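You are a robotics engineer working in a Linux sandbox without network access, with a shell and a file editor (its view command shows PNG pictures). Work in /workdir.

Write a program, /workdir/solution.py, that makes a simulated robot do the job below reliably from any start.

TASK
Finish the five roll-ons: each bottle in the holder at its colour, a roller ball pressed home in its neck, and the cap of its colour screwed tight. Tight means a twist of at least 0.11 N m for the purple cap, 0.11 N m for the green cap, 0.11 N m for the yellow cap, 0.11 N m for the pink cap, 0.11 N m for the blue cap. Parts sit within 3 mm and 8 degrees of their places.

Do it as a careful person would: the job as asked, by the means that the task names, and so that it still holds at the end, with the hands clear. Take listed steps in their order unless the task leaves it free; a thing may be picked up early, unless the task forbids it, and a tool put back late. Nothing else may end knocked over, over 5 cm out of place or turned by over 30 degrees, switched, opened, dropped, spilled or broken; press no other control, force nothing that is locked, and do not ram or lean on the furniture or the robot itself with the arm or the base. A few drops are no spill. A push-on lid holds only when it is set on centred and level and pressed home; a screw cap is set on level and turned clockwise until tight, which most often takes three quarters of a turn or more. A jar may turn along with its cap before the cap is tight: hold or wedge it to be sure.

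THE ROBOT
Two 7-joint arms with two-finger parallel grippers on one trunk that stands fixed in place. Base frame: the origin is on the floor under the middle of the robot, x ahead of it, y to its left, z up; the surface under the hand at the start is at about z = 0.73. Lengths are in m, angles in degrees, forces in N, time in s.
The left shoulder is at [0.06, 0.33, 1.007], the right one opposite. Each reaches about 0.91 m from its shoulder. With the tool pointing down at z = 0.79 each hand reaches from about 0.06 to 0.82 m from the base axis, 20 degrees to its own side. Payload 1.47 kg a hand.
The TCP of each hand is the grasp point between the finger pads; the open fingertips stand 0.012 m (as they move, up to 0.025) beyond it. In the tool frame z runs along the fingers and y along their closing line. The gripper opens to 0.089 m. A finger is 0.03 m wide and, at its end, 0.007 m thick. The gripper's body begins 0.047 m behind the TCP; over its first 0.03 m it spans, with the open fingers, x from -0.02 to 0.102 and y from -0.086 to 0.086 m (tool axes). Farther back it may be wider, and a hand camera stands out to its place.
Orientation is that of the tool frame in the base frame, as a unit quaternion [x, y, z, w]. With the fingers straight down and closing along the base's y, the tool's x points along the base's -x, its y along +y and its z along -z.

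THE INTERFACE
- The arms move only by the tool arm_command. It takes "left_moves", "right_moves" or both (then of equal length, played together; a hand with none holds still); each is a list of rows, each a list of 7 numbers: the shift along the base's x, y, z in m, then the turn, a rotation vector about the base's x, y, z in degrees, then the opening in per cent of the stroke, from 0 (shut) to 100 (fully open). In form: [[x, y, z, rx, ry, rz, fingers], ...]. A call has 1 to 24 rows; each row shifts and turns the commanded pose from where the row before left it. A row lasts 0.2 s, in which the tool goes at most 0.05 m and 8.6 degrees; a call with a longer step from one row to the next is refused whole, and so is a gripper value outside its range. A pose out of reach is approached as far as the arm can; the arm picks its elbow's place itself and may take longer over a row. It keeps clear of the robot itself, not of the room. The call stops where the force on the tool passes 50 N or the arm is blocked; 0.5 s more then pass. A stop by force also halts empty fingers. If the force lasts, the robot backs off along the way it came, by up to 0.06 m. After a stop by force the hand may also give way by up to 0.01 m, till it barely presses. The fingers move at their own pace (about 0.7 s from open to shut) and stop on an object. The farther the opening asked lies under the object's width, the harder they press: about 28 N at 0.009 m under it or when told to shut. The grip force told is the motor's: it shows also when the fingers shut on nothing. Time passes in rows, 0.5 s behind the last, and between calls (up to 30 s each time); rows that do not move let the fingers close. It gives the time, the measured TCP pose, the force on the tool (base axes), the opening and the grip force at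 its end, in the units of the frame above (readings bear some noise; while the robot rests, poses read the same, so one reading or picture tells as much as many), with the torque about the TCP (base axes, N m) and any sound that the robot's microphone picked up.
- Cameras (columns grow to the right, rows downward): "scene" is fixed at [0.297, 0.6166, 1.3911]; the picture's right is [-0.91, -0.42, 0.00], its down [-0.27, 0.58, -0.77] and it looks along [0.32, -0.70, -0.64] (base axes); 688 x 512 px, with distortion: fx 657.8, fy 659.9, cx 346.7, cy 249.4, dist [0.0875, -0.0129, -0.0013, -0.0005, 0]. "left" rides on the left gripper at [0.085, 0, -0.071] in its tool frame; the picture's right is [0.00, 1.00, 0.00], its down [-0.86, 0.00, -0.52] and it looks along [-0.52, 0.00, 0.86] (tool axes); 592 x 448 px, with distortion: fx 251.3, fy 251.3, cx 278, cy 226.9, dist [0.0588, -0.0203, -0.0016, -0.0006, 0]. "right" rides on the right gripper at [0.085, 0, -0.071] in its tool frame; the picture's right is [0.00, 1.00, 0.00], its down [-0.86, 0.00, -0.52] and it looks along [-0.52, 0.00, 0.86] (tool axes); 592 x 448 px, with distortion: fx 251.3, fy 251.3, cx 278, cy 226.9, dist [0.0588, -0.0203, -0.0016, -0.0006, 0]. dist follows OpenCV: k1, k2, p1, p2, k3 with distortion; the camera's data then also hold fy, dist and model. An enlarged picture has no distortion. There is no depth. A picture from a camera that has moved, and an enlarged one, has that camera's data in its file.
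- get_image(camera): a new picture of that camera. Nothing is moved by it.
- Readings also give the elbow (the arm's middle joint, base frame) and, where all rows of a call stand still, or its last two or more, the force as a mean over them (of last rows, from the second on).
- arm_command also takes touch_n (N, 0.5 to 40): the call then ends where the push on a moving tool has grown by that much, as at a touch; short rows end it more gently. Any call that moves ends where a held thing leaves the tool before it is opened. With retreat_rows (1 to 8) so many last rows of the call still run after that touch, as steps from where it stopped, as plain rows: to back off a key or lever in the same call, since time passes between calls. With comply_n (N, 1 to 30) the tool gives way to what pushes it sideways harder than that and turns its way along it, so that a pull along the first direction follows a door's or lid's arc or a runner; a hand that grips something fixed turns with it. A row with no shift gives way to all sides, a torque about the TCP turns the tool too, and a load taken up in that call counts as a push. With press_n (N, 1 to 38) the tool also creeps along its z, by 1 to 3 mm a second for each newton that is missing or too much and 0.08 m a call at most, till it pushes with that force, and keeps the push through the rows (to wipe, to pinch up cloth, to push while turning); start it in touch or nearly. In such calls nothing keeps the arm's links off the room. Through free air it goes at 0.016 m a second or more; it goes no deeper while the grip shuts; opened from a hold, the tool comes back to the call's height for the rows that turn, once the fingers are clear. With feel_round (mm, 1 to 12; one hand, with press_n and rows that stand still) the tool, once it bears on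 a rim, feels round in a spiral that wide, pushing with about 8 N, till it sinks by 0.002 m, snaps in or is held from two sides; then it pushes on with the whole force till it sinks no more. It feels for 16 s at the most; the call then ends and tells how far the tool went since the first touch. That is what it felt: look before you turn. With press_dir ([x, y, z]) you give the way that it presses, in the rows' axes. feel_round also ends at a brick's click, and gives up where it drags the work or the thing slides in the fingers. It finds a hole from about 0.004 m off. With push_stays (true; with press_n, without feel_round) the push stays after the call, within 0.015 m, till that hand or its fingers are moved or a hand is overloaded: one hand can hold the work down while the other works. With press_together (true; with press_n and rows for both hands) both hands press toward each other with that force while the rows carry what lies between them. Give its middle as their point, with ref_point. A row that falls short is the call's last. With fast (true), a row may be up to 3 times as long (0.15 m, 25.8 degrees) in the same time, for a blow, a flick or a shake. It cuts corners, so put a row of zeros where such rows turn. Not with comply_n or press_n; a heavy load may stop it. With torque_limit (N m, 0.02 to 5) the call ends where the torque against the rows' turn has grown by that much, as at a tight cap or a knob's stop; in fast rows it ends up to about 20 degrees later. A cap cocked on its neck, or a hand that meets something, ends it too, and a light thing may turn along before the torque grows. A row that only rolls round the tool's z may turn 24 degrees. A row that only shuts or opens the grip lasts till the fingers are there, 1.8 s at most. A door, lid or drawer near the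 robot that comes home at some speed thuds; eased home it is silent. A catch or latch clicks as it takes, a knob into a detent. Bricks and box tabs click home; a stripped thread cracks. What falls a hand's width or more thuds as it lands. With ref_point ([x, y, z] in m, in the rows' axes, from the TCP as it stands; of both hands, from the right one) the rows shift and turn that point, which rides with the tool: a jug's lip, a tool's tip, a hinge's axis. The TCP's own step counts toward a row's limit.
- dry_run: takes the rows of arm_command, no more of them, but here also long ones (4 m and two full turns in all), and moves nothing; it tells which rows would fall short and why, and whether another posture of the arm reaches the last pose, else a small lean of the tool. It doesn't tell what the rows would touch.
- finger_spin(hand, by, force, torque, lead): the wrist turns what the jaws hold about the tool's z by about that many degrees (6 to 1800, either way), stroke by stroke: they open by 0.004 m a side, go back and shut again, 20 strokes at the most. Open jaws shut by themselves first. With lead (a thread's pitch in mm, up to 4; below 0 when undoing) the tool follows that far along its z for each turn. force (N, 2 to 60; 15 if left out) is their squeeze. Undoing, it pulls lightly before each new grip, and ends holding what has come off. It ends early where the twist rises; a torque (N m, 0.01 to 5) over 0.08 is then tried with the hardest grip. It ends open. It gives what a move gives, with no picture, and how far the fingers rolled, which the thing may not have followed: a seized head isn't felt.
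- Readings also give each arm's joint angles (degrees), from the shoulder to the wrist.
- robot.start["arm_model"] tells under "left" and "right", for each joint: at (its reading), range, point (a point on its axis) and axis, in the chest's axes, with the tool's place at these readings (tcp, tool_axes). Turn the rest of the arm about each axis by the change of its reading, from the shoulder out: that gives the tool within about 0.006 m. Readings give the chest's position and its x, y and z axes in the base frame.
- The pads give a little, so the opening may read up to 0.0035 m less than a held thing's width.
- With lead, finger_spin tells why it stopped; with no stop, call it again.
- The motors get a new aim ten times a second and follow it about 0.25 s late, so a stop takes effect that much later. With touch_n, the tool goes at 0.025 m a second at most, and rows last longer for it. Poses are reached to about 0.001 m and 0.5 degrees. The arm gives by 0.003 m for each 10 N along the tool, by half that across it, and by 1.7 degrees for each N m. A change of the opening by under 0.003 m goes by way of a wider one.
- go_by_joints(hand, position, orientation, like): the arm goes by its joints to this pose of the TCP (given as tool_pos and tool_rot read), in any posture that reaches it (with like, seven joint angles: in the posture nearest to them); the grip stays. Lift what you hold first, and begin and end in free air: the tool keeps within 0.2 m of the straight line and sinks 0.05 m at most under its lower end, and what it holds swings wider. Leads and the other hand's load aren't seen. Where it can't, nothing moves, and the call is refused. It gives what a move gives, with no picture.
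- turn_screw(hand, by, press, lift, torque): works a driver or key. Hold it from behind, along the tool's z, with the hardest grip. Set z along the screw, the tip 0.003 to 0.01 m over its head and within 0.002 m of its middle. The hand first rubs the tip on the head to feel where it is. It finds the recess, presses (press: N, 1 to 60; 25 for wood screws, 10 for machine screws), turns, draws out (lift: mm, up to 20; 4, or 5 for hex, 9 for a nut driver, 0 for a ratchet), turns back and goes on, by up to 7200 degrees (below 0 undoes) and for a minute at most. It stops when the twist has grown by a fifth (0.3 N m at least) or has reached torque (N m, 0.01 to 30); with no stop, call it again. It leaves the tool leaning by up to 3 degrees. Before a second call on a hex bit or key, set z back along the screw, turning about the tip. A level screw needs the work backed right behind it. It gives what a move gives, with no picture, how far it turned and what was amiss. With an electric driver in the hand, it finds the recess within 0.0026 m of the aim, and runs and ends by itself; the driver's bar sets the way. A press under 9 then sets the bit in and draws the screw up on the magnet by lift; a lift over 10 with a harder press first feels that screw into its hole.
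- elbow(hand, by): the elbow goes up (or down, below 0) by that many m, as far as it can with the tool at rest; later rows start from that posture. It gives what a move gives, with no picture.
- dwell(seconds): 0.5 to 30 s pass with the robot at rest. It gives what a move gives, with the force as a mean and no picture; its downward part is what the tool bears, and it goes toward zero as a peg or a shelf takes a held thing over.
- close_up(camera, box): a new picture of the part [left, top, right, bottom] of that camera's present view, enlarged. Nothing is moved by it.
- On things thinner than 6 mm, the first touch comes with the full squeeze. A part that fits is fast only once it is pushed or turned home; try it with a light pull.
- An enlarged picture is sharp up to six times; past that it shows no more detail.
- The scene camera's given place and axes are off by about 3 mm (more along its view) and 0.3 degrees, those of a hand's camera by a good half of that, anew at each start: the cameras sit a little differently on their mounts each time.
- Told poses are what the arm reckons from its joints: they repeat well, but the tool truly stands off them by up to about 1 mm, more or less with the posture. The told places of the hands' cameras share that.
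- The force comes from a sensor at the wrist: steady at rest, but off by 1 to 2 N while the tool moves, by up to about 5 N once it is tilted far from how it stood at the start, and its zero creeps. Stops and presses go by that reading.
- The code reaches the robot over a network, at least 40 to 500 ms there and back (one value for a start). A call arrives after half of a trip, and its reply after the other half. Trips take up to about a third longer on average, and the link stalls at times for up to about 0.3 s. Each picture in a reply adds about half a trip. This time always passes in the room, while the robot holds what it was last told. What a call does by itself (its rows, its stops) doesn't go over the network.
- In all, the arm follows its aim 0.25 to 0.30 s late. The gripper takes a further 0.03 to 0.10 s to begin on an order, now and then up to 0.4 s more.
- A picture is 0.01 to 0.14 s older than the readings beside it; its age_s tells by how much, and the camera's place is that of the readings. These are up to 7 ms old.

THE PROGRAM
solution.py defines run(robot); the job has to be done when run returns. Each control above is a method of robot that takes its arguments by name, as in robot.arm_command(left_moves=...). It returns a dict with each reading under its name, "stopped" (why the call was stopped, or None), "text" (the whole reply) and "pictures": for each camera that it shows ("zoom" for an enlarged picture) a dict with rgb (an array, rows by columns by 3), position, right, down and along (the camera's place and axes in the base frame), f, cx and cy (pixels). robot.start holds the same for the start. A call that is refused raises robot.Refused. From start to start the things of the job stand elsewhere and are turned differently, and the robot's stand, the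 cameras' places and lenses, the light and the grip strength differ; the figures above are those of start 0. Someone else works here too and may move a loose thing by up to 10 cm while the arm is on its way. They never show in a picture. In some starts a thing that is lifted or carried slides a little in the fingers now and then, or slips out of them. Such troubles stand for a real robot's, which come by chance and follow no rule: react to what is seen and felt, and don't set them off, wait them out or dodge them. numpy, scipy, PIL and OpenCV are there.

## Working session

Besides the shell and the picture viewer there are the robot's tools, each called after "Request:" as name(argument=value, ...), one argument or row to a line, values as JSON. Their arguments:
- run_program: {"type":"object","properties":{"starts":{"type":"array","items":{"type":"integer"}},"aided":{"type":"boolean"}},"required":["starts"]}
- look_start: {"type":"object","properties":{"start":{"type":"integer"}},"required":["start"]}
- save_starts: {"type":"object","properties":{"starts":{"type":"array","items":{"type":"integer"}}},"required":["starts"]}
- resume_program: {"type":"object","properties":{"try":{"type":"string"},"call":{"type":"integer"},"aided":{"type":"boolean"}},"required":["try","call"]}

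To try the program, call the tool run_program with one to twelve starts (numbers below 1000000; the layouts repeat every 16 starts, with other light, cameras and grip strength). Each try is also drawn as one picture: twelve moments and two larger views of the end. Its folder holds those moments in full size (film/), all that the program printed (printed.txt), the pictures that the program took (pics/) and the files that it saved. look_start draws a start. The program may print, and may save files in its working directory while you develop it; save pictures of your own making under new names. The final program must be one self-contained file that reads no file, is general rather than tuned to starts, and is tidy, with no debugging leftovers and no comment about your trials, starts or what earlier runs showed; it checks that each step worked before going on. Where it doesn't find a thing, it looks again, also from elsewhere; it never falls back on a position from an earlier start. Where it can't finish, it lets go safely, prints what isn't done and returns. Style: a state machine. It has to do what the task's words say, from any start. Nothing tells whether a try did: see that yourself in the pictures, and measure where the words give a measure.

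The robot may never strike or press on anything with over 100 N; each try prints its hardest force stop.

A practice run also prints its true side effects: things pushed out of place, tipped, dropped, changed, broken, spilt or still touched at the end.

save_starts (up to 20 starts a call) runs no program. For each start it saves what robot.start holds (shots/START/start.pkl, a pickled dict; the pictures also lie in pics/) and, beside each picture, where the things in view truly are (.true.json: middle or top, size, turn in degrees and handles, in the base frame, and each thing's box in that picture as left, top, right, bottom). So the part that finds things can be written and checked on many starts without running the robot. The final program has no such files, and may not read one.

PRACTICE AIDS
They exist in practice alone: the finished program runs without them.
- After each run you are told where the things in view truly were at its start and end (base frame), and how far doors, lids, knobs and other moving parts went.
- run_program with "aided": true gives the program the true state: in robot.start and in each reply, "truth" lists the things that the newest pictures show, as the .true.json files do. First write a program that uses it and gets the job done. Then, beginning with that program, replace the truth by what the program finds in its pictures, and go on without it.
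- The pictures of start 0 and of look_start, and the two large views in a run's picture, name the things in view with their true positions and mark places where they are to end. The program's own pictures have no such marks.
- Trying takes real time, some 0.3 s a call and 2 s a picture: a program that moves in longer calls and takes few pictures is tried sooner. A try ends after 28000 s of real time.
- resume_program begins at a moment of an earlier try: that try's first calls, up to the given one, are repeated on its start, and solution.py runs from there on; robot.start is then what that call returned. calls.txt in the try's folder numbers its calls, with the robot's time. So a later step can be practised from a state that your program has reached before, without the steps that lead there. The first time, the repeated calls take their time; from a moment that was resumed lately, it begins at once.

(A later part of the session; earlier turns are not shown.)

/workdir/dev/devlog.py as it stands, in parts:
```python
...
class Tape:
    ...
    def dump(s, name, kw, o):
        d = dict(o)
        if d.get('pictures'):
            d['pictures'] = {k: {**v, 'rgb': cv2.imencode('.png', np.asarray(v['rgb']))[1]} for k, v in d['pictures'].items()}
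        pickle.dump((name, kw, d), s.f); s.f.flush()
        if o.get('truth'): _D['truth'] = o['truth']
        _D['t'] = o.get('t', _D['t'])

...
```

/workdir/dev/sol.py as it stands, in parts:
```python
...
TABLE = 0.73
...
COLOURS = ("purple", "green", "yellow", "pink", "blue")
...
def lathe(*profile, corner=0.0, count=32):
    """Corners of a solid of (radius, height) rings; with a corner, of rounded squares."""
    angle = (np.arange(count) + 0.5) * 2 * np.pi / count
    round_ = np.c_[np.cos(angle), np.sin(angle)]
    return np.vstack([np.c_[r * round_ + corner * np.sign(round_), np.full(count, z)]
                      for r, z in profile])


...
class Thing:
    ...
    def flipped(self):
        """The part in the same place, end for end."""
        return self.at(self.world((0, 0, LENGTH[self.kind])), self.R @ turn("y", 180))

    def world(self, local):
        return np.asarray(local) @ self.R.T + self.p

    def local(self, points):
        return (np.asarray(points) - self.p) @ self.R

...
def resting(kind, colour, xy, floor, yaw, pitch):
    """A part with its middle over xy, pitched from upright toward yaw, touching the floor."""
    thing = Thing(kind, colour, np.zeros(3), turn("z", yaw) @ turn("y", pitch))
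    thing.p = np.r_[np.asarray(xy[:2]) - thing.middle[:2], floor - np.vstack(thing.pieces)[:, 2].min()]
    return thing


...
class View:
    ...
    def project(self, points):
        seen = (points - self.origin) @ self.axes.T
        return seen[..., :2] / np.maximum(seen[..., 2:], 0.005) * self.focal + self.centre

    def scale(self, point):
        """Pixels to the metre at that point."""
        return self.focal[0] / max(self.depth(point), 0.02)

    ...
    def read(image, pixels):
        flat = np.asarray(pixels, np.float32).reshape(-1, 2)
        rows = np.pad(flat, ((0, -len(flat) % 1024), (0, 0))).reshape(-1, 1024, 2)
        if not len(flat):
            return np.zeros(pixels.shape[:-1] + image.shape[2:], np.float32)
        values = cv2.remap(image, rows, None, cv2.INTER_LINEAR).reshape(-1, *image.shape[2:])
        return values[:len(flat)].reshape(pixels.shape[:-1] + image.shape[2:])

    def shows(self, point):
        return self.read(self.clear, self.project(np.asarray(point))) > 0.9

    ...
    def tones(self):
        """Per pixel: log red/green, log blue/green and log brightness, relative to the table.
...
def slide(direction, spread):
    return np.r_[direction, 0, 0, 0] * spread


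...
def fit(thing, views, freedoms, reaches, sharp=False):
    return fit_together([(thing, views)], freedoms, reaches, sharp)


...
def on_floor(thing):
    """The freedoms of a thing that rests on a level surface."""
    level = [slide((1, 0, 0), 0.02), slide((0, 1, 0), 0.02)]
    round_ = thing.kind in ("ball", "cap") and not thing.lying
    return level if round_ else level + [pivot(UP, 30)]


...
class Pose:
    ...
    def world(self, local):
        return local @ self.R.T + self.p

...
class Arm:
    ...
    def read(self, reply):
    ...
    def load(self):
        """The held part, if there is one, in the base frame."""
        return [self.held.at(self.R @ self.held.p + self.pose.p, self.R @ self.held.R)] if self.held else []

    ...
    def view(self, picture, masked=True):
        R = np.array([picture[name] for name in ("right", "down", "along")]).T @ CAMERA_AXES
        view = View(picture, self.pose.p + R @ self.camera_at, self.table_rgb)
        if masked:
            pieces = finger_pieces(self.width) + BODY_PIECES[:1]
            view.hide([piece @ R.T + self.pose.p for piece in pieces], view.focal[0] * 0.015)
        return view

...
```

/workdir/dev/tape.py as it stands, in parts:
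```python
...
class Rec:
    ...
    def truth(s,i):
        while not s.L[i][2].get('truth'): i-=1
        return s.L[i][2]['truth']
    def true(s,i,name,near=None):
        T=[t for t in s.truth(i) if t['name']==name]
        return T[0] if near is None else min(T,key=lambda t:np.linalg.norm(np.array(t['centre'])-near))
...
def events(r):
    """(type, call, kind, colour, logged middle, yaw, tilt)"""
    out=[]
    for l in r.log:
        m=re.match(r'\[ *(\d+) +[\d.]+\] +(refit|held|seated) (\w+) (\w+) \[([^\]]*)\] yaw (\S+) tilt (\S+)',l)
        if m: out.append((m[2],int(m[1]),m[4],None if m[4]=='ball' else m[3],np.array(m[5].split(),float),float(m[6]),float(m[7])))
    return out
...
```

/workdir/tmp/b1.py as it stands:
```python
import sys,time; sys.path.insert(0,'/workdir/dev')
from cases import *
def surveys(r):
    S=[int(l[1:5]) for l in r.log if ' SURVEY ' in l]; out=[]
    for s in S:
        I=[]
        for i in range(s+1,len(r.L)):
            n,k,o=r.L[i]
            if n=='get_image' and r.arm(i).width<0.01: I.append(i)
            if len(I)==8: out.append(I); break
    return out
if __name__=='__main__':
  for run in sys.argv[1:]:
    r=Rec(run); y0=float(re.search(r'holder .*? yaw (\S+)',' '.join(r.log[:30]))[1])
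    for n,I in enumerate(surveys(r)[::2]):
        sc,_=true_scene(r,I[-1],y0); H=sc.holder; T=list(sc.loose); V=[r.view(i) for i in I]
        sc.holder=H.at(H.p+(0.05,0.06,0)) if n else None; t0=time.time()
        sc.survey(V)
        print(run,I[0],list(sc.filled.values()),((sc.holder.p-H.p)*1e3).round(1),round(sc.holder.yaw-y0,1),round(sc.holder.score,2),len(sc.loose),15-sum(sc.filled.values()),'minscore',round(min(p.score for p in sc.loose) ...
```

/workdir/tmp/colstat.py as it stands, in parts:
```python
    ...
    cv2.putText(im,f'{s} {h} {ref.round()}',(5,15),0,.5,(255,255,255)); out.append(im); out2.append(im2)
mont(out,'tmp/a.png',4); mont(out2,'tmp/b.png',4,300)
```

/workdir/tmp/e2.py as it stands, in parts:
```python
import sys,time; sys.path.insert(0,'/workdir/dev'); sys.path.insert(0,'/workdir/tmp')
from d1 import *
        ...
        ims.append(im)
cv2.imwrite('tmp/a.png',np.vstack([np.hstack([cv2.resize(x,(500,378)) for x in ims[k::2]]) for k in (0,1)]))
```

```bash
cd /workdir; cat tmp/o1.txt; for s in 3 7 12 13; do echo == $s; grep -E "cap |trouble|!!|SURVEY|END|Trace|Error" runs/015_start$s/dev.txt | cut -c1-190 | tail -n +6; done
```

```text
('ALIGN', 0) 18 min [0. 0. 0.] max [0.93 1.   0.49]
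('ALIGN', 1) 10 min [0.79 0.   0.  ] max [0.94 0.04 0.06]
('ALIGN', 2) 10 min [0.59 0.72 0.01] max [0.99 0.88 0.03]
('CHECK', 0) 1 min [0.   0.66 0.24] max [0.   0.66 0.24]
('CHECK', 1) 33 min [0.63 0.   0.  ] max [1.   0.07 0.03]
('CHECK', 2) 30 min [0.72 0.47 0.  ] max [0.99 0.89 0.02]
('CHECK', 3) 90 min [0.61 0.   0.84] max [0.99 0.23 0.99]
== 3
[  28   41.1]      blue cap [ 0.5877 -0.331   0.7475] yaw 0 tilt 0.0 score 0.82 | err [0.7 0.  0.5] true yaw -137 tilt 0
[  32   57.6]     refit purple cap [ 0.6026 -0.2773  0.7475] yaw 0 tilt 0.0 score 0.95 | err [-0.4 -0.3  0.5] true yaw 83 tilt 0
[  43   78.9]     refit green cap [ 0.6756 -0.2052  0.7475] yaw 0 tilt 0.0 score 0.99 | err [-0.4  0.8  0.5] true yaw -2 tilt 0
[  54  102.4]     refit yellow cap [ 0.5269 -0.2712  0.7475] yaw 0 tilt 0.0 score 1.00 | err [-0.1 -0.2  0.5] true yaw -171 tilt 0
[  66  124.3]     refit pink cap [ 0.732  -0.1882  0.7475] yaw 0 tilt 0.0 score 0.97 | err [-0.  -0.2  0.5] true yaw -144 tilt 0
[  78  145.2]     refit blue cap [ 0.5873 -0.3303  0.7475] yaw 0 tilt 0.0 score 0.94 | err [0.3 0.7 0.5] true yaw -137 tilt 0
[  86  163.1] SURVEY blue right
[ 106  191.3]      purple cap [ 0.3504 -0.0492  0.7429] yaw -134 tilt 90.0 score 0.95 | err [ 0.4 -0.2 -0.1] true yaw 135 tilt 90
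[ 106  191.3]      green cap [0.4033 0.1706 0.7475] yaw 0 tilt 0.0 score 0.91 | err [-0.7  0.6  0.5] true yaw -116 tilt 180
[ 106  191.3]      yellow cap [ 0.4057 -0.1509  0.7429] yaw -146 tilt 90.0 score 0.99 | err [ 0.7  0.1 -0.1] true yaw -57 tilt 90
[ 106  191.3]      pink cap [ 0.5354 -0.2719  0.7429] yaw 15 tilt 90.0 score 0.98 | err [ 0.4  0.1 -0.1] true yaw 105 tilt 90
[ 106  191.3]      blue cap [0.4301 0.0205 0.7429] yaw 75 tilt 90.0 score 0.96 | err [ 1.1  1.5 -0.1] true yaw 164 tilt 90
[ 111  207.1]     refit purple cap [ 0.3508 -0.0487  0.7429] yaw -135 tilt 90.0 score 1.00 | err [ 0.8  0.3 -0.1] true yaw 135 tilt 90
[ 119  223.3]     held purple cap [0.3615 0.3178 0.8698] yaw -210 tilt 0.1 score 0.00 | err [ 0.5 -0.2 -0.2] true yaw 16 tilt 0 in hand [-0.2 -0.  23.4] w 0.0251
[ 130  245.1]     refit yellow cap [ 0.4053 -0.1504  0.7429] yaw 34 tilt 90.0 score 1.00 | err [ 0.3  0.6 -0.1] true yaw -57 tilt 90
[ 134  249.1]     refit pink cap [ 0.5349 -0.2724  0.7429] yaw 15 tilt 90.0 score 1.00 | err [-0.1 -0.4 -0.1] true yaw 105 tilt 90
[ 142  264.5]     held pink cap [ 0.6246 -0.2506  0.8657] yaw 105 tilt 89.9 score 0.00 | err [0.6 0.4 0.7] true yaw -165 tilt 90 in hand [-0.3 -0.  17. ] w 0.0257
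[ 147  278.3] SURVEY pink right
[ 166  307.0]      purple cap [0.3603 0.3178 0.7475] yaw 0 tilt 0.0 score 0.96 | err [-0.7  0.8  0.5] true yaw 16 tilt 0
[ 166  307.0]      green cap [0.4031 0.171  0.7475] yaw 0 tilt 0.0 score 0.92 | err [-0.9  1.   0.5] true yaw -116 tilt 180
[ 166  307.0]      yellow cap [ 0.4051 -0.1508  0.7429] yaw -146 tilt 90.0 score 0.99 | err [ 0.1  0.2 -0.1] true yaw -57 tilt 90
[ 166  307.0]      pink cap [ 0.6225 -0.2512  0.7429] yaw 104 tilt 90.0 score 0.98 | err [ 0.5 -0.2 -0.1] true yaw -165 tilt 90
[ 166  307.0]      blue cap [0.4294 0.0198 0.7429] yaw -105 tilt 90.0 score 0.99 | err [ 0.4  0.8 -0.1] true yaw 164 tilt 90
[ 170  321.4]     refit purple cap [0.3609 0.3173 0.7475] yaw 0 tilt 0.0 score 0.80 | err [-0.1  0.3  0.5] true yaw 16 tilt 0
[ 175  330.5]     refit green cap [0.4031 0.1694 0.7475] yaw 0 tilt 0.0 score 0.98 | err [-0.9 -0.6  0.5] true yaw -116 tilt 180
== 7
[  30   49.0]      blue cap [ 0.4527 -0.2254  0.7475] yaw 0 tilt 0.0 score 0.92 | err [0.7 0.6 0.5] true yaw -161 tilt 0
[  34   64.7]     refit purple cap [ 0.578  -0.2045  0.7475] yaw 0 tilt 0.0 score 0.88 | err [-1.   0.5  0.5] true yaw 10 tilt 0
[  45   85.7]     refit green cap [ 0.6355 -0.2158  0.7475] yaw 0 tilt 0.0 score 0.96 | err [-0.5  0.2  0.5] true yaw 57 tilt 0
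[  56  108.2]     refit yellow cap [ 0.5258 -0.2336  0.7475] yaw 0 tilt 0.0 score 0.99 | err [-0.2  0.4  0.5] true yaw -5 tilt 0
[  67  129.1]     refit pink cap [ 0.65   -0.2842  0.7475] yaw 0 tilt 0.0 score 0.97 | err [0.  0.8 0.5] true yaw -90 tilt 0
[  79  155.4]     refit blue cap [ 0.452  -0.2268  0.7475] yaw 0 tilt 0.0 score 0.95 | err [ 0.  -0.8  0.5] true yaw -161 tilt 0
[  86  173.5] SURVEY blue left
[ 106  201.8]      purple cap [ 0.3536 -0.0307  0.7429] yaw -25 tilt 90.0 score 0.94 | err [ 0.6  1.3 -0.1] true yaw 64 tilt 90
[ 106  201.8]      green cap [0.3105 0.0355 0.7475] yaw 0 tilt 0.0 score 0.95 | err [0.5 1.5 0.5] true yaw 116 tilt 0
[ 106  201.8]      yellow cap [ 0.3743 -0.156   0.7475] yaw 0 tilt 0.0 score 0.97 | err [ 0.3 -0.   0.5] true yaw -145 tilt 180
[ 106  201.8]      pink cap [ 0.7646 -0.1551  0.7429] yaw 147 tilt 90.0 score 0.98 | err [-0.4  1.9 -0.1] true yaw 58 tilt 90
[ 106  201.8]      blue cap [0.3077 0.2561 0.7429] yaw -14 tilt 90.0 score 0.95 | err [-0.3  1.1 -0.1] true yaw -103 tilt 90
[ 111  216.8]     refit purple cap [ 0.3534 -0.0314  0.7429] yaw -26 tilt 90.0 score 1.00 | err [ 0.4  0.6 -0.1] true yaw 64 tilt 90
[ 119  233.4]     held purple cap [ 0.5514 -0.3196  0.8649] yaw 90 tilt 89.9 score 0.00 | err [ 0.4  0.4 -1.1] true yaw -180 tilt 90 in hand [ 0.2  0.  18.3] w 0.0255
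[ 129  255.0]     refit blue cap [0.3078 0.2555 0.7429] yaw -13 tilt 90.0 score 1.00 | err [-0.2  0.5 -0.1] true yaw -103 tilt 90
[ 137  270.0]     held blue cap [0.36   0.2139 0.8659] yaw -61 tilt 89.9 score 0.00 | err [ 0.  -0.1 -0.1] true yaw -150 tilt 90 in hand [-1.9 -0.  16.9] w 0.0255
[ 142  284.1] SURVEY blue left
[ 163  315.2]      purple cap [ 0.5443 -0.3181  0.7429] yaw 90 tilt 90.0 score 0.99 | err [ 0.3  1.9 -0.1] true yaw -180 tilt 90
[ 163  315.2]      green cap [0.3097 0.0355 0.7475] yaw 0 tilt 0.0 score 0.99 | err [-0.3  1.5  0.5] true yaw 116 tilt 0
[ 163  315.2]      yellow cap [ 0.3738 -0.1556  0.7475] yaw 0 tilt 0.0 score 0.98 | err [-0.2  0.4  0.5] true yaw -145 tilt 180
[ 163  315.2]      pink cap [ 0.7648 -0.1556  0.7429] yaw -32 tilt 90.0 score 0.97 | err [-0.2  1.4 -0.1] true yaw 58 tilt 90
[ 163  315.2]      blue cap [0.3638 0.2174 0.7429] yaw -60 tilt 90.0 score 1.00 | err [-0.2  0.4 -0.1] true yaw -150 tilt 90
[ 169  331.0]     refit green cap [0.3089 0.0343 0.7475] yaw 0 tilt 0.0 score 0.99 | err [-1.1  0.3  0.5] true yaw 116 tilt 0
[ 174  336.6]     refit yellow cap [ 0.3728 -0.1561  0.7475] yaw 0 tilt 0.0 score 1.00 | err [-1.2 -0.1  0.5] true yaw -145 tilt 180
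== 12
[  30   42.8]      blue cap [ 0.6096 -0.2551  0.7475] yaw 0 tilt 0.0 score 0.84 | err [ 0.6 -1.1  0.5] true yaw 53 tilt 0
[  34   60.1]     refit purple cap [ 0.5436 -0.3698  0.7475] yaw 0 tilt 0.0 score 0.91 | err [ 0.6 -0.8  0.5] true yaw -47 tilt 0
[  45   81.2]     refit green cap [ 0.6061 -0.1998  0.7475] yaw 0 tilt 0.0 score 0.99 | err [ 1.1 -0.8  0.5] true yaw -107 tilt 0
[  58  107.8]     refit yellow cap [ 0.4157 -0.2064  0.7475] yaw 0 tilt 0.0 score 1.00 | err [ 0.7 -0.4  0.5] true yaw 7 tilt 0
[  70  132.7]     refit pink cap [ 0.7026 -0.2529  0.7475] yaw 0 tilt 0.0 score 0.97 | err [ 0.6 -0.9  0.5] true yaw 112 tilt 0
[  81  152.6]     refit blue cap [ 0.6096 -0.2551  0.7475] yaw 0 tilt 0.0 score 0.98 | err [ 0.6 -1.1  0.5] true yaw 53 tilt 0
[  88  168.7] SURVEY blue right
[ 107  195.5]      purple cap [0.3929 0.0386 0.7475] yaw 0 tilt 0.0 score 0.91 | err [0.9 1.6 0.5] true yaw -110 tilt 180
[ 107  195.5]      green cap [ 0.3448 -0.1453  0.7429] yaw -148 tilt 90.0 score 0.92 | err [ 1.8  0.7 -0.1] true yaw -61 tilt 90
[ 107  195.5]      yellow cap [0.3557 0.1749 0.7475] yaw 0 tilt 0.0 score 0.97 | err [0.7 0.9 0.5] true yaw 65 tilt 180
[ 107  195.5]      pink cap [ 0.6167 -0.1747  0.7429] yaw -6 tilt 90.0 score 0.82 | err [ 0.7  0.3 -0.1] true yaw 81 tilt 90
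[ 107  195.5]      blue cap [0.4867 0.0763 0.7429] yaw 48 tilt 90.0 score 0.94 | err [ 1.7  2.3 -0.1] true yaw 138 tilt 90
[ 112  213.4]     refit green cap [ 0.3442 -0.1465  0.7429] yaw -151 tilt 90.0 score 1.00 | err [ 1.2 -0.5 -0.1] true yaw -61 tilt 90
[ 120  228.4]     held green cap [ 0.6239 -0.3198  0.8659] yaw -105 tilt 90.0 score 0.00 | err [-0.1 -0.8 -0.1] true yaw -15 tilt 90 in hand [-0.1 -0.  16.9] w 0.0257
[ 129  247.1]     refit pink cap [ 0.6162 -0.1764  0.7429] yaw -9 tilt 90.0 score 0.92 | err [ 0.2 -1.4 -0.1] true yaw 81 tilt 90
[ 137  261.7]     held pink cap [ 0.4221 -0.2155  0.8657] yaw 60 tilt 89.5 score 0.00 | err [0.1 0.5 0.7] true yaw 150 tilt 90 in hand [-8.9  0.  19.1] w 0.0257
[ 146  279.3]     refit blue cap [0.487  0.0738 0.7429] yaw 48 tilt 90.0 score 1.00 | err [ 2.  -0.2 -0.1] true yaw 138 tilt 90
[ 154  293.2]     held blue cap [ 0.4277 -0.0716  0.8638] yaw 60 tilt 90.4 score 0.00 | err [ 0.7  0.4 -1.2] true yaw 150 tilt 90 in hand [-0.3 -0.  18.8] w 0.0254
[ 159  307.8] SURVEY blue right
[ 178  334.8]      purple cap [0.3928 0.0388 0.7475] yaw 0 tilt 0.0 score 0.87 | err [0.8 1.8 0.5] true yaw -110 tilt 180
[ 178  334.8]      green cap [ 0.6252 -0.321   0.7429] yaw -105 tilt 90.0 score 0.94 | err [ 1.2 -0.  -0.1] true yaw -15 tilt 90
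[ 178  334.8]      yellow cap [0.355  0.1752 0.7475] yaw 0 tilt 0.0 score 0.98 | err [0.  1.2 0.5] true yaw 65 tilt 180
[ 178  334.8]      pink cap [ 0.4199 -0.215   0.7429] yaw -120 tilt 90.0 score 0.98 | err [ 0.9  0.  -0.1] true yaw 150 tilt 90
[ 178  334.8]      blue cap [ 0.4283 -0.071   0.7429] yaw 61 tilt 90.0 score 0.94 | err [ 1.3  2.  -0.1] true yaw 150 tilt 90
[ 185  356.8]     refit purple cap [0.3927 0.0365 0.7475] yaw 0 tilt 0.0 score 0.96 | err [ 0.7 -0.5  0.5] true yaw -110 tilt 180
[ 191  366.4]     refit yellow cap [0.3546 0.1743 0.7475] yaw 0 tilt 0.0 score 0.99 | err [-0.4  0.3  0.5] true yaw 65 tilt 180
== 13
[  27   44.2]      blue cap [ 0.6787 -0.115   0.7475] yaw 0 tilt 0.0 score 0.86 | err [ 0.7 -1.   0.5] true yaw -149 tilt 0
[  31   61.3]     refit purple cap [ 0.6348 -0.2402  0.7475] yaw 0 tilt 0.0 score 0.92 | err [-0.2 -0.2  0.5] true yaw -129 tilt 0
[  44   86.0]     refit green cap [ 0.5885 -0.1201  0.7475] yaw 0 tilt 0.0 score 0.98 | err [-0.5 -0.1  0.5] true yaw 74 tilt 0
[  55  106.0]     refit yellow cap [ 0.4835 -0.117   0.7475] yaw 0 tilt 0.0 score 1.00 | err [-0.5  0.   0.5] true yaw 102 tilt 0
[  66  127.6]     refit pink cap [ 0.7315 -0.1365  0.7475] yaw 0 tilt 0.0 score 0.99 | err [-0.5 -0.5  0.5] true yaw -154 tilt 0
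[  77  149.5]     refit blue cap [ 0.6782 -0.1146  0.7475] yaw 0 tilt 0.0 score 0.94 | err [ 0.2 -0.6  0.5] true yaw -149 tilt 0
[  84  165.8] SURVEY blue right
[ 102  193.0]      purple cap [0.3611 0.0934 0.7475] yaw 0 tilt 0.0 score 0.87 | err [ 1.1 -0.6  0.5] true yaw -76 tilt 0
[ 102  193.0]      green cap [ 0.5457 -0.2619  0.7475] yaw 0 tilt 0.0 score 0.76 | err [-0.3 -0.9  0.5] true yaw 141 tilt 180
[ 102  193.0]      yellow cap [ 0.2692 -0.1319  0.7475] yaw 0 tilt 0.0 score 0.92 | err [ 1.2 -0.9  0.5] true yaw 132 tilt 0
[ 102  193.0]      pink cap [ 0.4613 -0.1846  0.7429] yaw -150 tilt 90.0 score 0.88 | err [ 0.3  0.4 -0.1] true yaw -60 tilt 90
[ 102  193.0]      blue cap [ 0.6516 -0.1181  0.7475] yaw 0 tilt 0.0 score 0.63 | err [ 0.6 -1.1  0.5] true yaw 14 tilt 180
[ 108  213.0]     refit pink cap [ 0.4604 -0.1848  0.7429] yaw -150 tilt 90.0 score 0.96 | err [-0.6  0.2 -0.1] true yaw -60 tilt 90
[ 116  230.0]     held pink cap [ 0.6387 -0.3214  0.8686] yaw 90 tilt 90.0 score 0.00 | err [-0.3  0.6  0.6] true yaw -179 tilt 91 in hand [ 0.4  0.  14.6] w 0.0249
[ 121  245.3] SURVEY pink right
[ 140  275.7]      purple cap [0.3615 0.094  0.7475] yaw 0 tilt 0.0 score 0.84 | err [ 1.5 -0.   0.5] true yaw -76 tilt 0
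[ 140  275.7]      green cap [ 0.5454 -0.2625  0.7475] yaw 0 tilt 0.0 score 0.77 | err [-0.6 -1.5  0.5] true yaw 141 tilt 180
[ 140  275.7]      yellow cap [ 0.2693 -0.1309  0.7475] yaw 0 tilt 0.0 score 0.98 | err [1.3 0.1 0.5] true yaw 132 tilt 0
[ 140  275.7]      pink cap [ 0.6385 -0.3197  0.7429] yaw 87 tilt 90.0 score 0.92 | err [ 0.5  1.3 -0.1] true yaw -180 tilt 90
[ 140  275.7]      blue cap [ 0.6517 -0.1196  0.7475] yaw 0 tilt 0.0 score 0.78 | err [ 0.7 -2.6  0.5] true yaw 14 tilt 180
[ 144  289.4]     refit purple cap [0.3611 0.0938 0.7475] yaw 0 tilt 0.0 score 0.80 | err [ 1.1 -0.2  0.5] true yaw -76 tilt 0
[ 149  298.3]     refit green cap [ 0.545  -0.2615  0.7475] yaw 0 tilt 0.0 score 0.99 | err [-1.  -0.5  0.5] true yaw 141 tilt 180
[ 153  303.7]     refit yellow cap [ 0.2681 -0.1308  0.7475] yaw 0 tilt 0.0 score 0.99 | err [0.1 0.2 0.5] true yaw 132 tilt 0
[ 157  309.5]     refit blue cap [ 0.6505 -0.1169  0.7475] yaw 0 tilt 0.0 score 0.91 | err [-0.5  0.1  0.5] true yaw 14 tilt 180
```

```bash
cd /workdir && cat > tmp/f1.py <<'E'
# true caps in surveys and close looks of run 015
import sys,time; sys.path.insert(0,'/workdir/dev'); sys.path.insert(0,'/workdir/tmp')
from b1 import *
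def true_cap(t):
    if t['tilt']>170: return resting('cap',t['name'].split()[0],t['centre'],TABLE,0,180)
    if t['tilt']<10: return resting('cap',t['name'].split()[0],t['centre'],TABLE,0,0)
    return resting('cap',t['name'].split()[0],t['centre'],TABLE,t['yaw']+90,90)
def samples(run):
    r=Rec(run); out=[]
    for I in surveys(r):
        V=[r.view(i) for i in I]
        for c in COLOURS:
            T=[t for i in I for t in r.truth(i) if t['name']==c+' cap']
            if T: out.append(('survey',I[0],true_cap(T[-1]),V,T[-1]))
    for e in events(r):
        if e[0]=='refit' and e[2]=='cap':
            t=r.true(e[1],e[3]+' cap'); out.append(('close',e[1],true_cap(t),[r.view(e[1]-1),r.view(e[1])],t))
    return out
def crop(v,p,rad=.035,n=150):
    c=v.project(p); s=v.scale(p)*rad*2/n
    M=np.array([[s,0,c[0]-s*n/2],[0,s,c[1]-s*n/2]])
    return cv2.warpAffine(bgr(v),M,(n,n),flags=cv2.WARP_INVERSE_MAP|cv2.INTER_CUBIC)
if __name__=='__main__':
    rows=[]; close=[]
    for s in (3,7,12,13):
        S=samples(f'015_start{s}'); second=sorted({x[1] for x in S if x[0]=='survey'})[1]
        for k,i,cap,V,t in S:
            if k=='survey' and i==second:
                W=sorted([v for v in V if v.shows(cap.middle)],key=lambda v:-v.scale(cap.middle))[:5]
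                ims=[crop(v,cap.middle) for v in W]+[np.zeros((150,150,3),'u1')]*(5-len(W))
                cv2.putText(ims[0],f"{s} {t['tilt']}",(2,14),0,.5,(255,255,255)); rows.append(np.hstack(ims))
            if k=='close' and i>second:
                im=crop(V[1],cap.middle,n=250); cv2.putText(im,f"{s} {t['tilt']}",(2,14),0,.5,(255,255,255)); close.append(im)
    cv2.imwrite('tmp/a.png',np.hstack([np.vstack(rows[:10]),np.vstack(rows[10:])]))
    close+=[close[0]*0]*(-len(close)%6); cv2.imwrite('tmp/b.png',np.vstack([np.hstack(close[k:k+6]) for k in range(0,len(close),6)]))
    print(S[-1][4])
E
python3 tmp/f1.py
```

```text
{'name': 'blue cap', 'centre': [0.651, -0.117, 0.747], 'size': [0.026, 0.026, 0.035], 'yaw': 14.0, 'tilt': 180, 'foot_top_z': [0.73, 0.765]}
```

View /workdir/tmp/a.png

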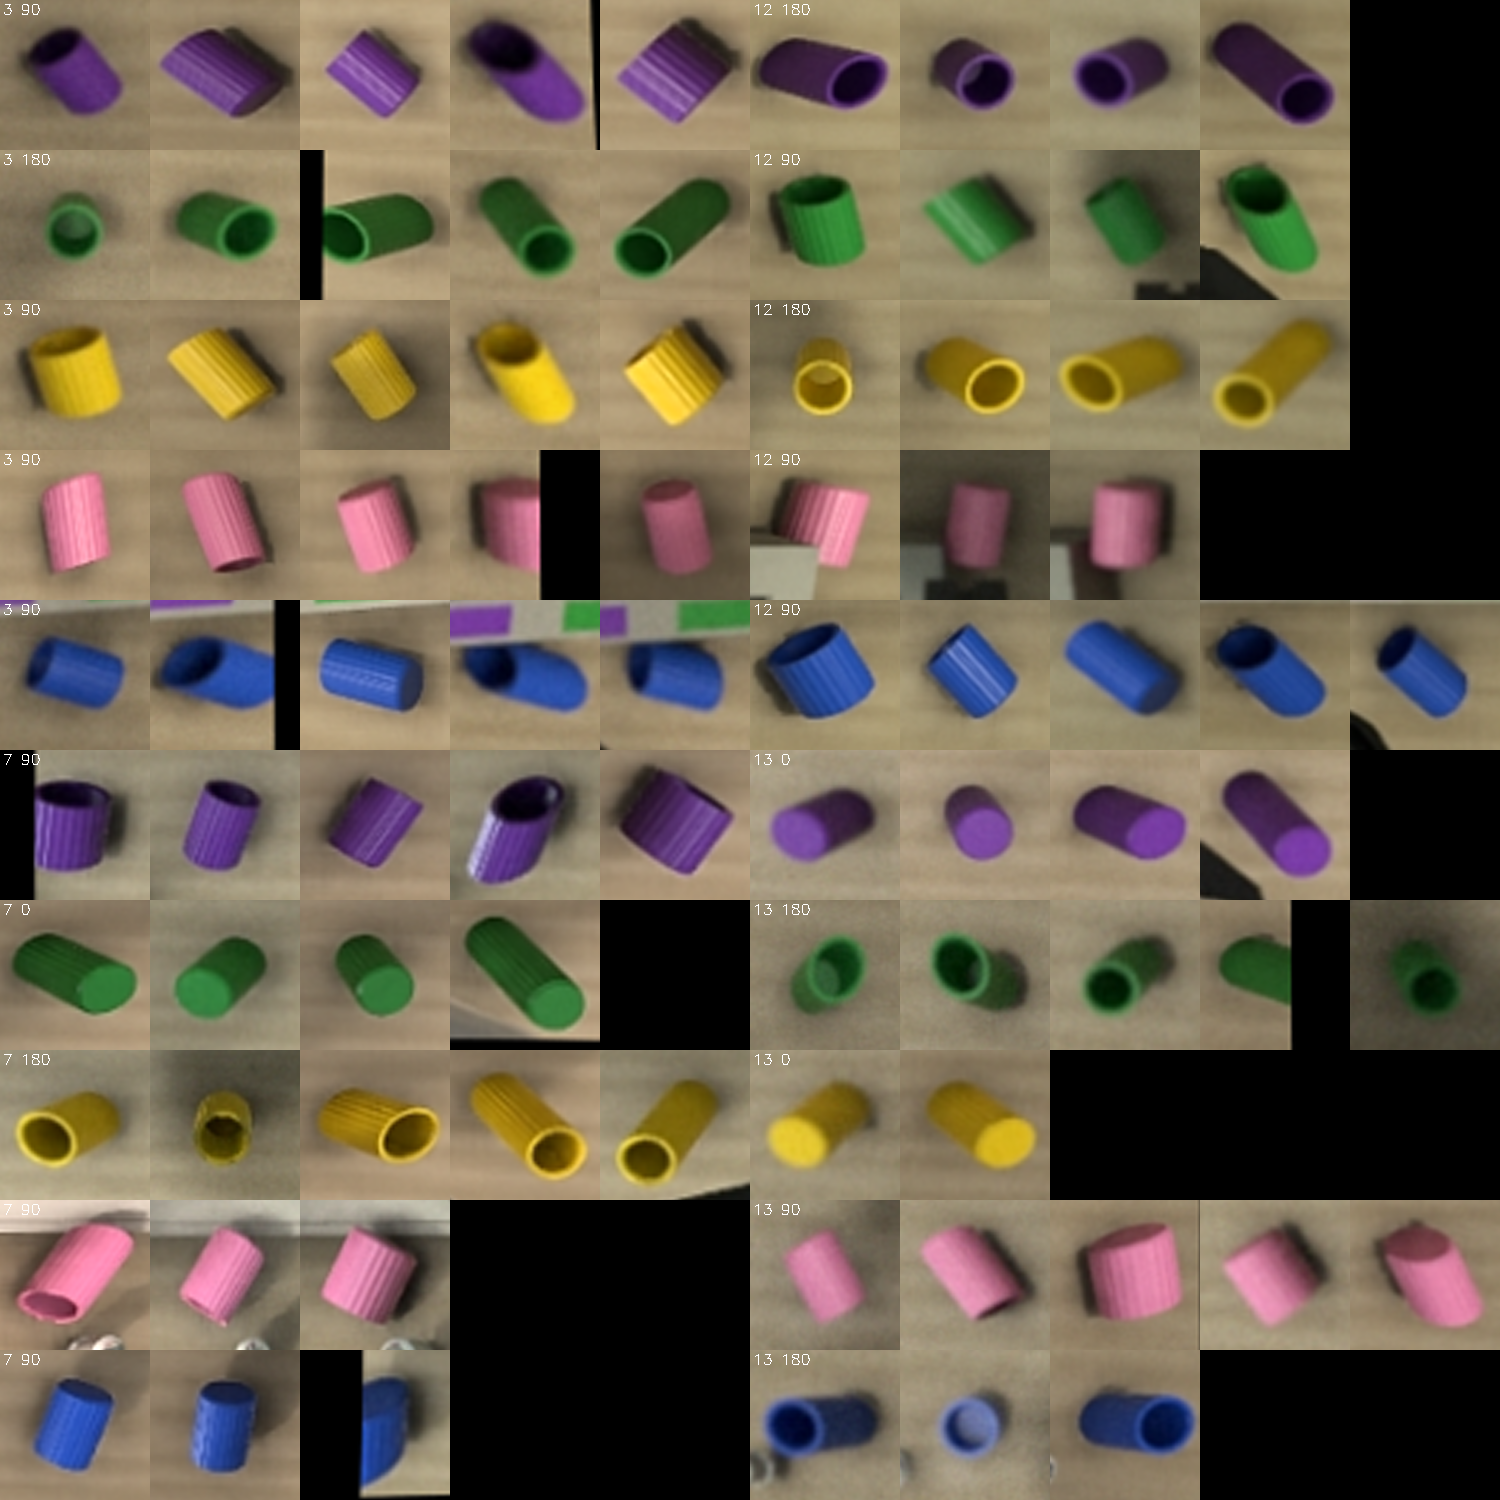

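View /workdir/tmp/b.png

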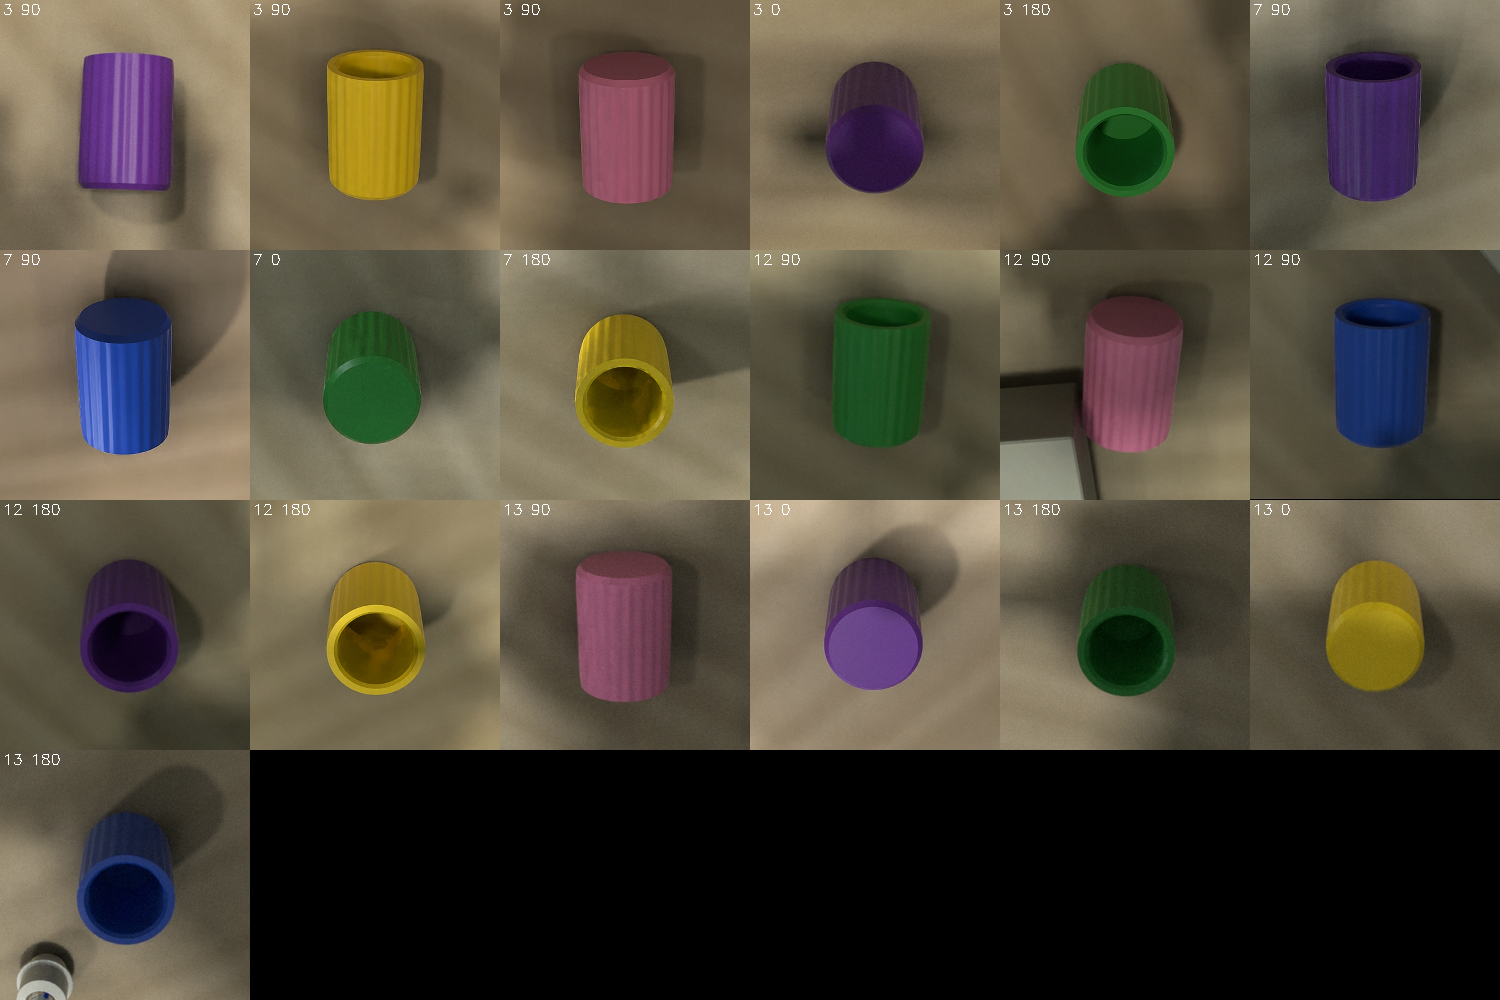

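```bash
cd /workdir && cat > tmp/f2.py <<'E'
import sys,time; sys.path.insert(0,'/workdir/dev'); sys.path.insert(0,'/workdir/tmp')
from f1 import *
S=[]
for run in [f'015_start{s}' for s in (3,7,12,13)]+[f'011_start{s}' for s in (0,1,2,4,5,6)]+[f'014_start{s}' for s in (8,9,10,11,14,15)]:
    for k,i,cap,V,t in samples(run):
        if t['centre'][2]>.76: continue
        W=[v for v in V if v.shows(cap.middle)]
        c=fit(cap,W,on_floor(cap),(.005,.003))
        if k=='close': c=fit(c,W,on_floor(cap),(.0015,.001),True)
        if c.score<.5: continue
        for n,v in enumerate(W):
            c1=fit(c,[v],[slide(a,.002) for a in v.axes[:2]],(.003,.002))
            for end,cc in ((1,c1),(0,c1.flipped())):
                eye=cc.local(v.origin); facing=-eye[2]/np.linalg.norm(eye)
                if facing>.15:
                    L=[v.read(v.tones[2],v.project(cc.world(lathe((r,0))))) for r in (.004,.008,.0092,.0112,.0117)]
                    if v.shows(cc.world(lathe((.012,0)))).all(): S.append(dict(run=run,i=i,k=k,zoom=k=='close' and n==1,open=end,facing=facing,px=v.scale(cc.p)*.001,L=np.array(L),lying=cap.lying,col=cap.colour,score=c1.score))
pickle.dump(S,open('tmp/ends.pkl','wb'))
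E
python3 tmp/f2.py; cat > tmp/f3.py <<'E'
import pickle,numpy as np
np.set_printoptions(precision=2,suppress=True,linewidth=200)
S=pickle.load(open('tmp/ends.pkl','rb'))
for name,f in dict(m31=lambda L:np.median(L[3]-L[1]),m42=lambda L:np.median(L[4]-L[2]),m32=lambda L:np.median(L[3]-L[2]),q31=lambda L:np.percentile(L[3]-L[1],25),m30=lambda L:np.median(L[3])-np.median(L[0]),m10=lambda L:np.median(L[2])-np.median(L[0]),sd=lambda L:np.std(L[:3])).items():
    print(name)
    for k,z in (('close',True),('close',False),('survey',False)):
        for ly in (False,True):
            print('  ',k,z,'lying' if ly else 'stand',*[(o,len(x),np.percentile(x,(0,5,50,95,100))) for o in (0,1) for x in [[f(s['L']) for s in S if s['k']==k and s['zoom']==z and s['lying']==ly and s['open']==o and s['facing']>.25]] if x])
E
python3 tmp/f3.py
```

```text
m31
   close True stand (0, 83, array([-0.04, -0.01,  0.  ,  0.02,  0.05])) (1, 6, array([0.83, 0.87, 1.07, 1.37, 1.38]))
   close True lying (0, 4, array([-0.01, -0.01,  0.01,  0.14,  0.16])) (1, 4, array([0.02, 0.02, 0.11, 0.67, 0.76]))
   close False stand (0, 83, array([-0.08, -0.06,  0.  ,  0.08,  0.13])) (1, 6, array([0.83, 0.85, 1.06, 1.25, 1.25]))
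   close False lying (0, 4, array([0.01, 0.01, 0.05, 0.34, 0.39])) (1, 4, array([0.05, 0.06, 0.17, 0.52, 0.57]))
   survey False stand (0, 829, array([-0.17, -0.12, -0.02,  0.16,  0.25])) (1, 46, array([0.07, 0.5 , 0.97, 1.2 , 1.35]))
   survey False lying (0, 24, array([0.08, 0.11, 0.2 , 0.97, 1.14])) (1, 26, array([0.08, 0.1 , 0.59, 1.02, 1.04]))
m42
   close True stand (0, 83, array([-0.32, -0.23, -0.08,  0.06,  0.1 ])) (1, 6, array([0.86, 0.89, 0.99, 1.32, 1.36]))
   close True lying (0, 4, array([-0.  , -0.  ,  0.04,  0.24,  0.27])) (1, 4, array([0.08, 0.09, 0.18, 0.63, 0.7 ]))
   close False stand (0, 83, array([-0.13, -0.1 ,  0.  ,  0.13,  0.18])) (1, 6, array([0.6 , 0.63, 0.92, 1.05, 1.09]))
   close False lying (0, 4, array([0.01, 0.01, 0.09, 0.33, 0.35])) (1, 4, array([0.03, 0.04, 0.16, 0.47, 0.51]))
   survey False stand (0, 829, array([-0.19, -0.16, -0.02,  0.17,  0.26])) (1, 46, array([0.15, 0.41, 0.67, 0.88, 0.98]))
   survey False lying (0, 24, array([0.08, 0.09, 0.21, 0.77, 0.99])) (1, 26, array([0.08, 0.09, 0.46, 0.83, 0.86]))
m32
   close True stand (0, 83, array([-0.03, -0.01,  0.  ,  0.03,  0.04])) (1, 6, array([0.8 , 0.84, 0.95, 1.31, 1.34]))
   close True lying (0, 4, array([-0.01, -0.  ,  0.02,  0.15,  0.18])) (1, 4, array([0.03, 0.03, 0.12, 0.58, 0.65]))
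   close False stand (0, 83, array([-0.07, -0.06,  0.  ,  0.08,  0.12])) (1, 6, array([0.52, 0.54, 0.78, 0.94, 0.98]))
   close False lying (0, 4, array([0.01, 0.01, 0.06, 0.26, 0.29])) (1, 4, array([0.03, 0.04, 0.13, 0.38, 0.41]))
   survey False stand (0, 829, array([-0.15, -0.11, -0.02,  0.13,  0.18])) (1, 46, array([0.11, 0.35, 0.59, 0.75, 0.86]))
   survey False lying (0, 24, array([0.06, 0.07, 0.16, 0.65, 0.82])) (1, 26, array([0.07, 0.07, 0.38, 0.69, 0.71]))
q31
   close True stand (0, 83, array([-0.15, -0.03, -0.01,  0.  ,  0.01])) (1, 6, array([0.76, 0.8 , 1.01, 1.23, 1.25]))
   close True lying (0, 4, array([-0.09, -0.09, -0.04, -0.03, -0.02])) (1, 4, array([-0.03, -0.03,  0.01,  0.1 ,  0.11]))
   close False stand (0, 83, array([-0.17, -0.15, -0.05,  0.02,  0.11])) (1, 6, array([0.7 , 0.73, 0.95, 1.08, 1.09]))
   close False lying (0, 4, array([-0.02, -0.02, -0.  ,  0.22,  0.26])) (1, 4, array([-0.01, -0.01,  0.07,  0.28,  0.3 ]))
   survey False stand (0, 829, array([-0.67, -0.25, -0.1 ,  0.02,  0.07])) (1, 46, array([-0.06,  0.1 ,  0.8 ,  1.08,  1.22]))
   survey False lying (0, 24, array([-0.  ,  0.02,  0.14,  0.55,  0.64])) (1, 26, array([-0.01,  0.02,  0.3 ,  0.58,  0.6 ]))
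m30
   close True stand (0, 83, array([-0.27, -0.02,  0.  ,  0.02,  0.05])) (1, 6, array([1.  , 1.03, 1.23, 1.5 , 1.57]))
   close True lying (0, 4, array([-0.  , -0.  ,  0.06,  0.31,  0.35])) (1, 4, array([0.01, 0.01, 0.04, 0.76, 0.89]))
   close False stand (0, 83, array([-0.14, -0.07, -0.  ,  0.09,  0.2 ])) (1, 6, array([0.95, 0.99, 1.16, 1.37, 1.41]))
   close False lying (0, 4, array([-0.  ,  0.  ,  0.06,  0.39,  0.45])) (1, 4, array([0.1 , 0.1 , 0.11, 0.44, 0.5 ]))
   survey False stand (0, 829, array([-0.18, -0.12, -0.02,  0.17,  0.26])) (1, 46, array([-0.04,  0.37,  1.36,  1.84,  2.02]))
   survey False lying (0, 24, array([0.11, 0.13, 0.28, 1.2 , 1.29])) (1, 26, array([0.1 , 0.14, 0.74, 1.21, 1.48]))
m10
   close True stand (0, 83, array([-0.14, -0.02, -0.  ,  0.01,  0.02])) (1, 6, array([0.08, 0.1 , 0.23, 0.3 , 0.31]))
   close True lying (0, 4, array([-0.18, -0.16, -0.01,  0.01,  0.01])) (1, 4, array([-0.2 , -0.17, -0.  ,  0.26,  0.31]))
   close False stand (0, 83, array([-0.12, -0.01,  0.  ,  0.04,  0.05])) (1, 6, array([0.15, 0.19, 0.48, 0.57, 0.59]))
   close False lying (0, 4, array([-0.11, -0.1 ,  0.01,  0.05,  0.05])) (1, 4, array([-0.11, -0.09,  0.03,  0.06,  0.06]))
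   survey False stand (0, 829, array([-0.04, -0.02, -0.  ,  0.08,  0.17])) (1, 46, array([-0.32,  0.03,  0.75,  1.34,  1.59]))
   survey False lying (0, 24, array([0.01, 0.02, 0.11, 0.61, 0.71])) (1, 26, array([-0.03,  0.02,  0.34,  0.69,  0.84]))
sd
   close True stand (0, 83, array([0.01, 0.01, 0.02, 0.08, 0.21])) (1, 6, array([0.17, 0.18, 0.23, 0.29, 0.29]))
   close True lying (0, 4, array([0.04, 0.05, 0.18, 0.32, 0.33])) (1, 4, array([0.05, 0.05, 0.23, 0.46, 0.47]))
   close False stand (0, 83, array([0.01, 0.01, 0.02, 0.07, 0.18])) (1, 6, array([0.22, 0.24, 0.31, 0.34, 0.34]))
   close False lying (0, 4, array([0.04, 0.05, 0.14, 0.21, 0.21])) (1, 4, array([0.11, 0.11, 0.14, 0.19, 0.2 ]))
   survey False stand (0, 829, array([0.01, 0.01, 0.02, 0.08, 0.16])) (1, 46, array([0.28, 0.28, 0.4 , 0.66, 0.81]))
   survey False lying (0, 24, array([0.05, 0.05, 0.15, 0.54, 0.56])) (1, 26, array([0.15, 0.16, 0.32, 0.61, 0.65]))
```

```bash
cd /workdir && cat > tmp/f3.py <<'E'
import pickle,numpy as np,itertools
S=pickle.load(open('tmp/ends.pkl','rb'))
for k,G in itertools.groupby([s for s in S if s['lying']],key=lambda s:(s['run'],s['i'],s['k'],s['col'])):
    G=list(G); print(k,*[' | '+' '.join(f"{np.median(s['L'][3]-s['L'][1]):.2f}({s['facing']:.2f},{s['px']:.1f})" for s in G if s['open']==o) for o in (0,1)])
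E
python3 tmp/f3.py
```

```text
('015_start3', 90, 'survey', 'purple')  | 0.15(0.28,0.7)  | 1.03(0.83,0.6) 0.61(0.56,0.7)
('015_start3', 90, 'survey', 'yellow')  | 0.56(0.73,0.6) 0.51(0.49,0.7)  | 
('015_start3', 90, 'survey', 'pink')  | 0.19(0.19,0.8)  | 0.05(0.23,0.7) 0.13(0.39,0.7)
('015_start3', 90, 'survey', 'blue')  | 0.15(0.40,0.7)  | 0.62(0.73,0.8) 0.82(0.73,0.7) 0.28(0.38,0.8)
('015_start3', 150, 'survey', 'yellow')  | 0.34(0.34,0.7) 0.68(0.76,0.6) 0.35(0.43,0.7)  | 
('015_start3', 150, 'survey', 'pink')  |   | 0.10(0.41,0.7) 0.15(0.54,0.7)
('015_start3', 150, 'survey', 'blue')  | 0.17(0.55,0.7) 0.14(0.36,0.6)  | 0.46(0.58,0.7) 0.60(0.59,0.6)
('015_start3', 130, 'close', 'yellow')  | 0.07(0.32,1.2) -0.01(0.32,6.3)  | 
('015_start3', 134, 'close', 'pink')  |   | 0.05(0.32,1.2) 0.05(0.32,6.2)
('015_start7', 89, 'survey', 'purple')  |   | 0.70(0.74,0.6) 0.45(0.42,0.7)
('015_start7', 89, 'survey', 'pink')  | 0.18(0.48,0.7)  | 
('015_start7', 89, 'survey', 'blue')  | 0.13(0.29,0.7) 0.23(0.44,0.7)  | 
('015_start7', 145, 'survey', 'purple')  |   | 1.00(0.67,0.7) 0.82(0.70,0.8) 0.71(0.56,0.7) 0.74(0.60,0.8)
('015_start7', 145, 'survey', 'pink')  | 0.16(0.35,0.7) 0.14(0.26,0.7)  | 
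('015_start7', 145, 'survey', 'blue')  | 0.22(0.51,0.7) 0.29(0.63,0.7)  | 
('015_start7', 111, 'close', 'purple')  |   | 0.57(0.32,1.2) 0.76(0.32,6.3)
('015_start7', 129, 'close', 'blue')  | 0.01(0.41,1.3) -0.00(0.41,6.3)  | 
('015_start12', 91, 'survey', 'green')  | 0.19(0.23,0.7) 0.95(0.77,0.6) 0.66(0.56,0.7)  | 
('015_start12', 91, 'survey', 'pink')  |   | 0.02(0.21,0.7)
('015_start12', 91, 'survey', 'blue')  | 0.14(0.40,0.8)  | 0.49(0.47,0.8) 0.92(0.70,0.7)
('015_start12', 162, 'survey', 'green')  | 0.97(0.61,0.7) 1.14(0.70,0.7)  | 
('015_start12', 162, 'survey', 'pink')  |   | 0.10(0.46,0.7) 0.08(0.68,0.6) 0.12(0.57,0.7)
('015_start12', 162, 'survey', 'blue')  | 0.08(0.30,0.7)  | 0.81(0.66,0.7) 1.04(0.76,0.6) 0.38(0.32,0.7)
('015_start12', 112, 'close', 'green')  | 0.39(0.32,1.2) 0.16(0.32,6.2)  | 
('015_start12', 129, 'close', 'pink')  |   | 0.09(0.45,1.3) 0.02(0.45,6.3)
('015_start12', 146, 'close', 'blue')  |   | 0.24(0.32,1.2) 0.17(0.32,6.2)
('015_start13', 87, 'survey', 'pink')  | 0.15(0.65,0.7) 0.10(0.36,0.8)  | 0.17(0.19,0.8)
('015_start13', 124, 'survey', 'pink')  |   | 0.33(0.59,0.7) 0.58(0.70,0.7)
('015_start13', 108, 'close', 'pink')  | 0.03(0.31,1.2) 0.01(0.31,6.2)  | 
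```

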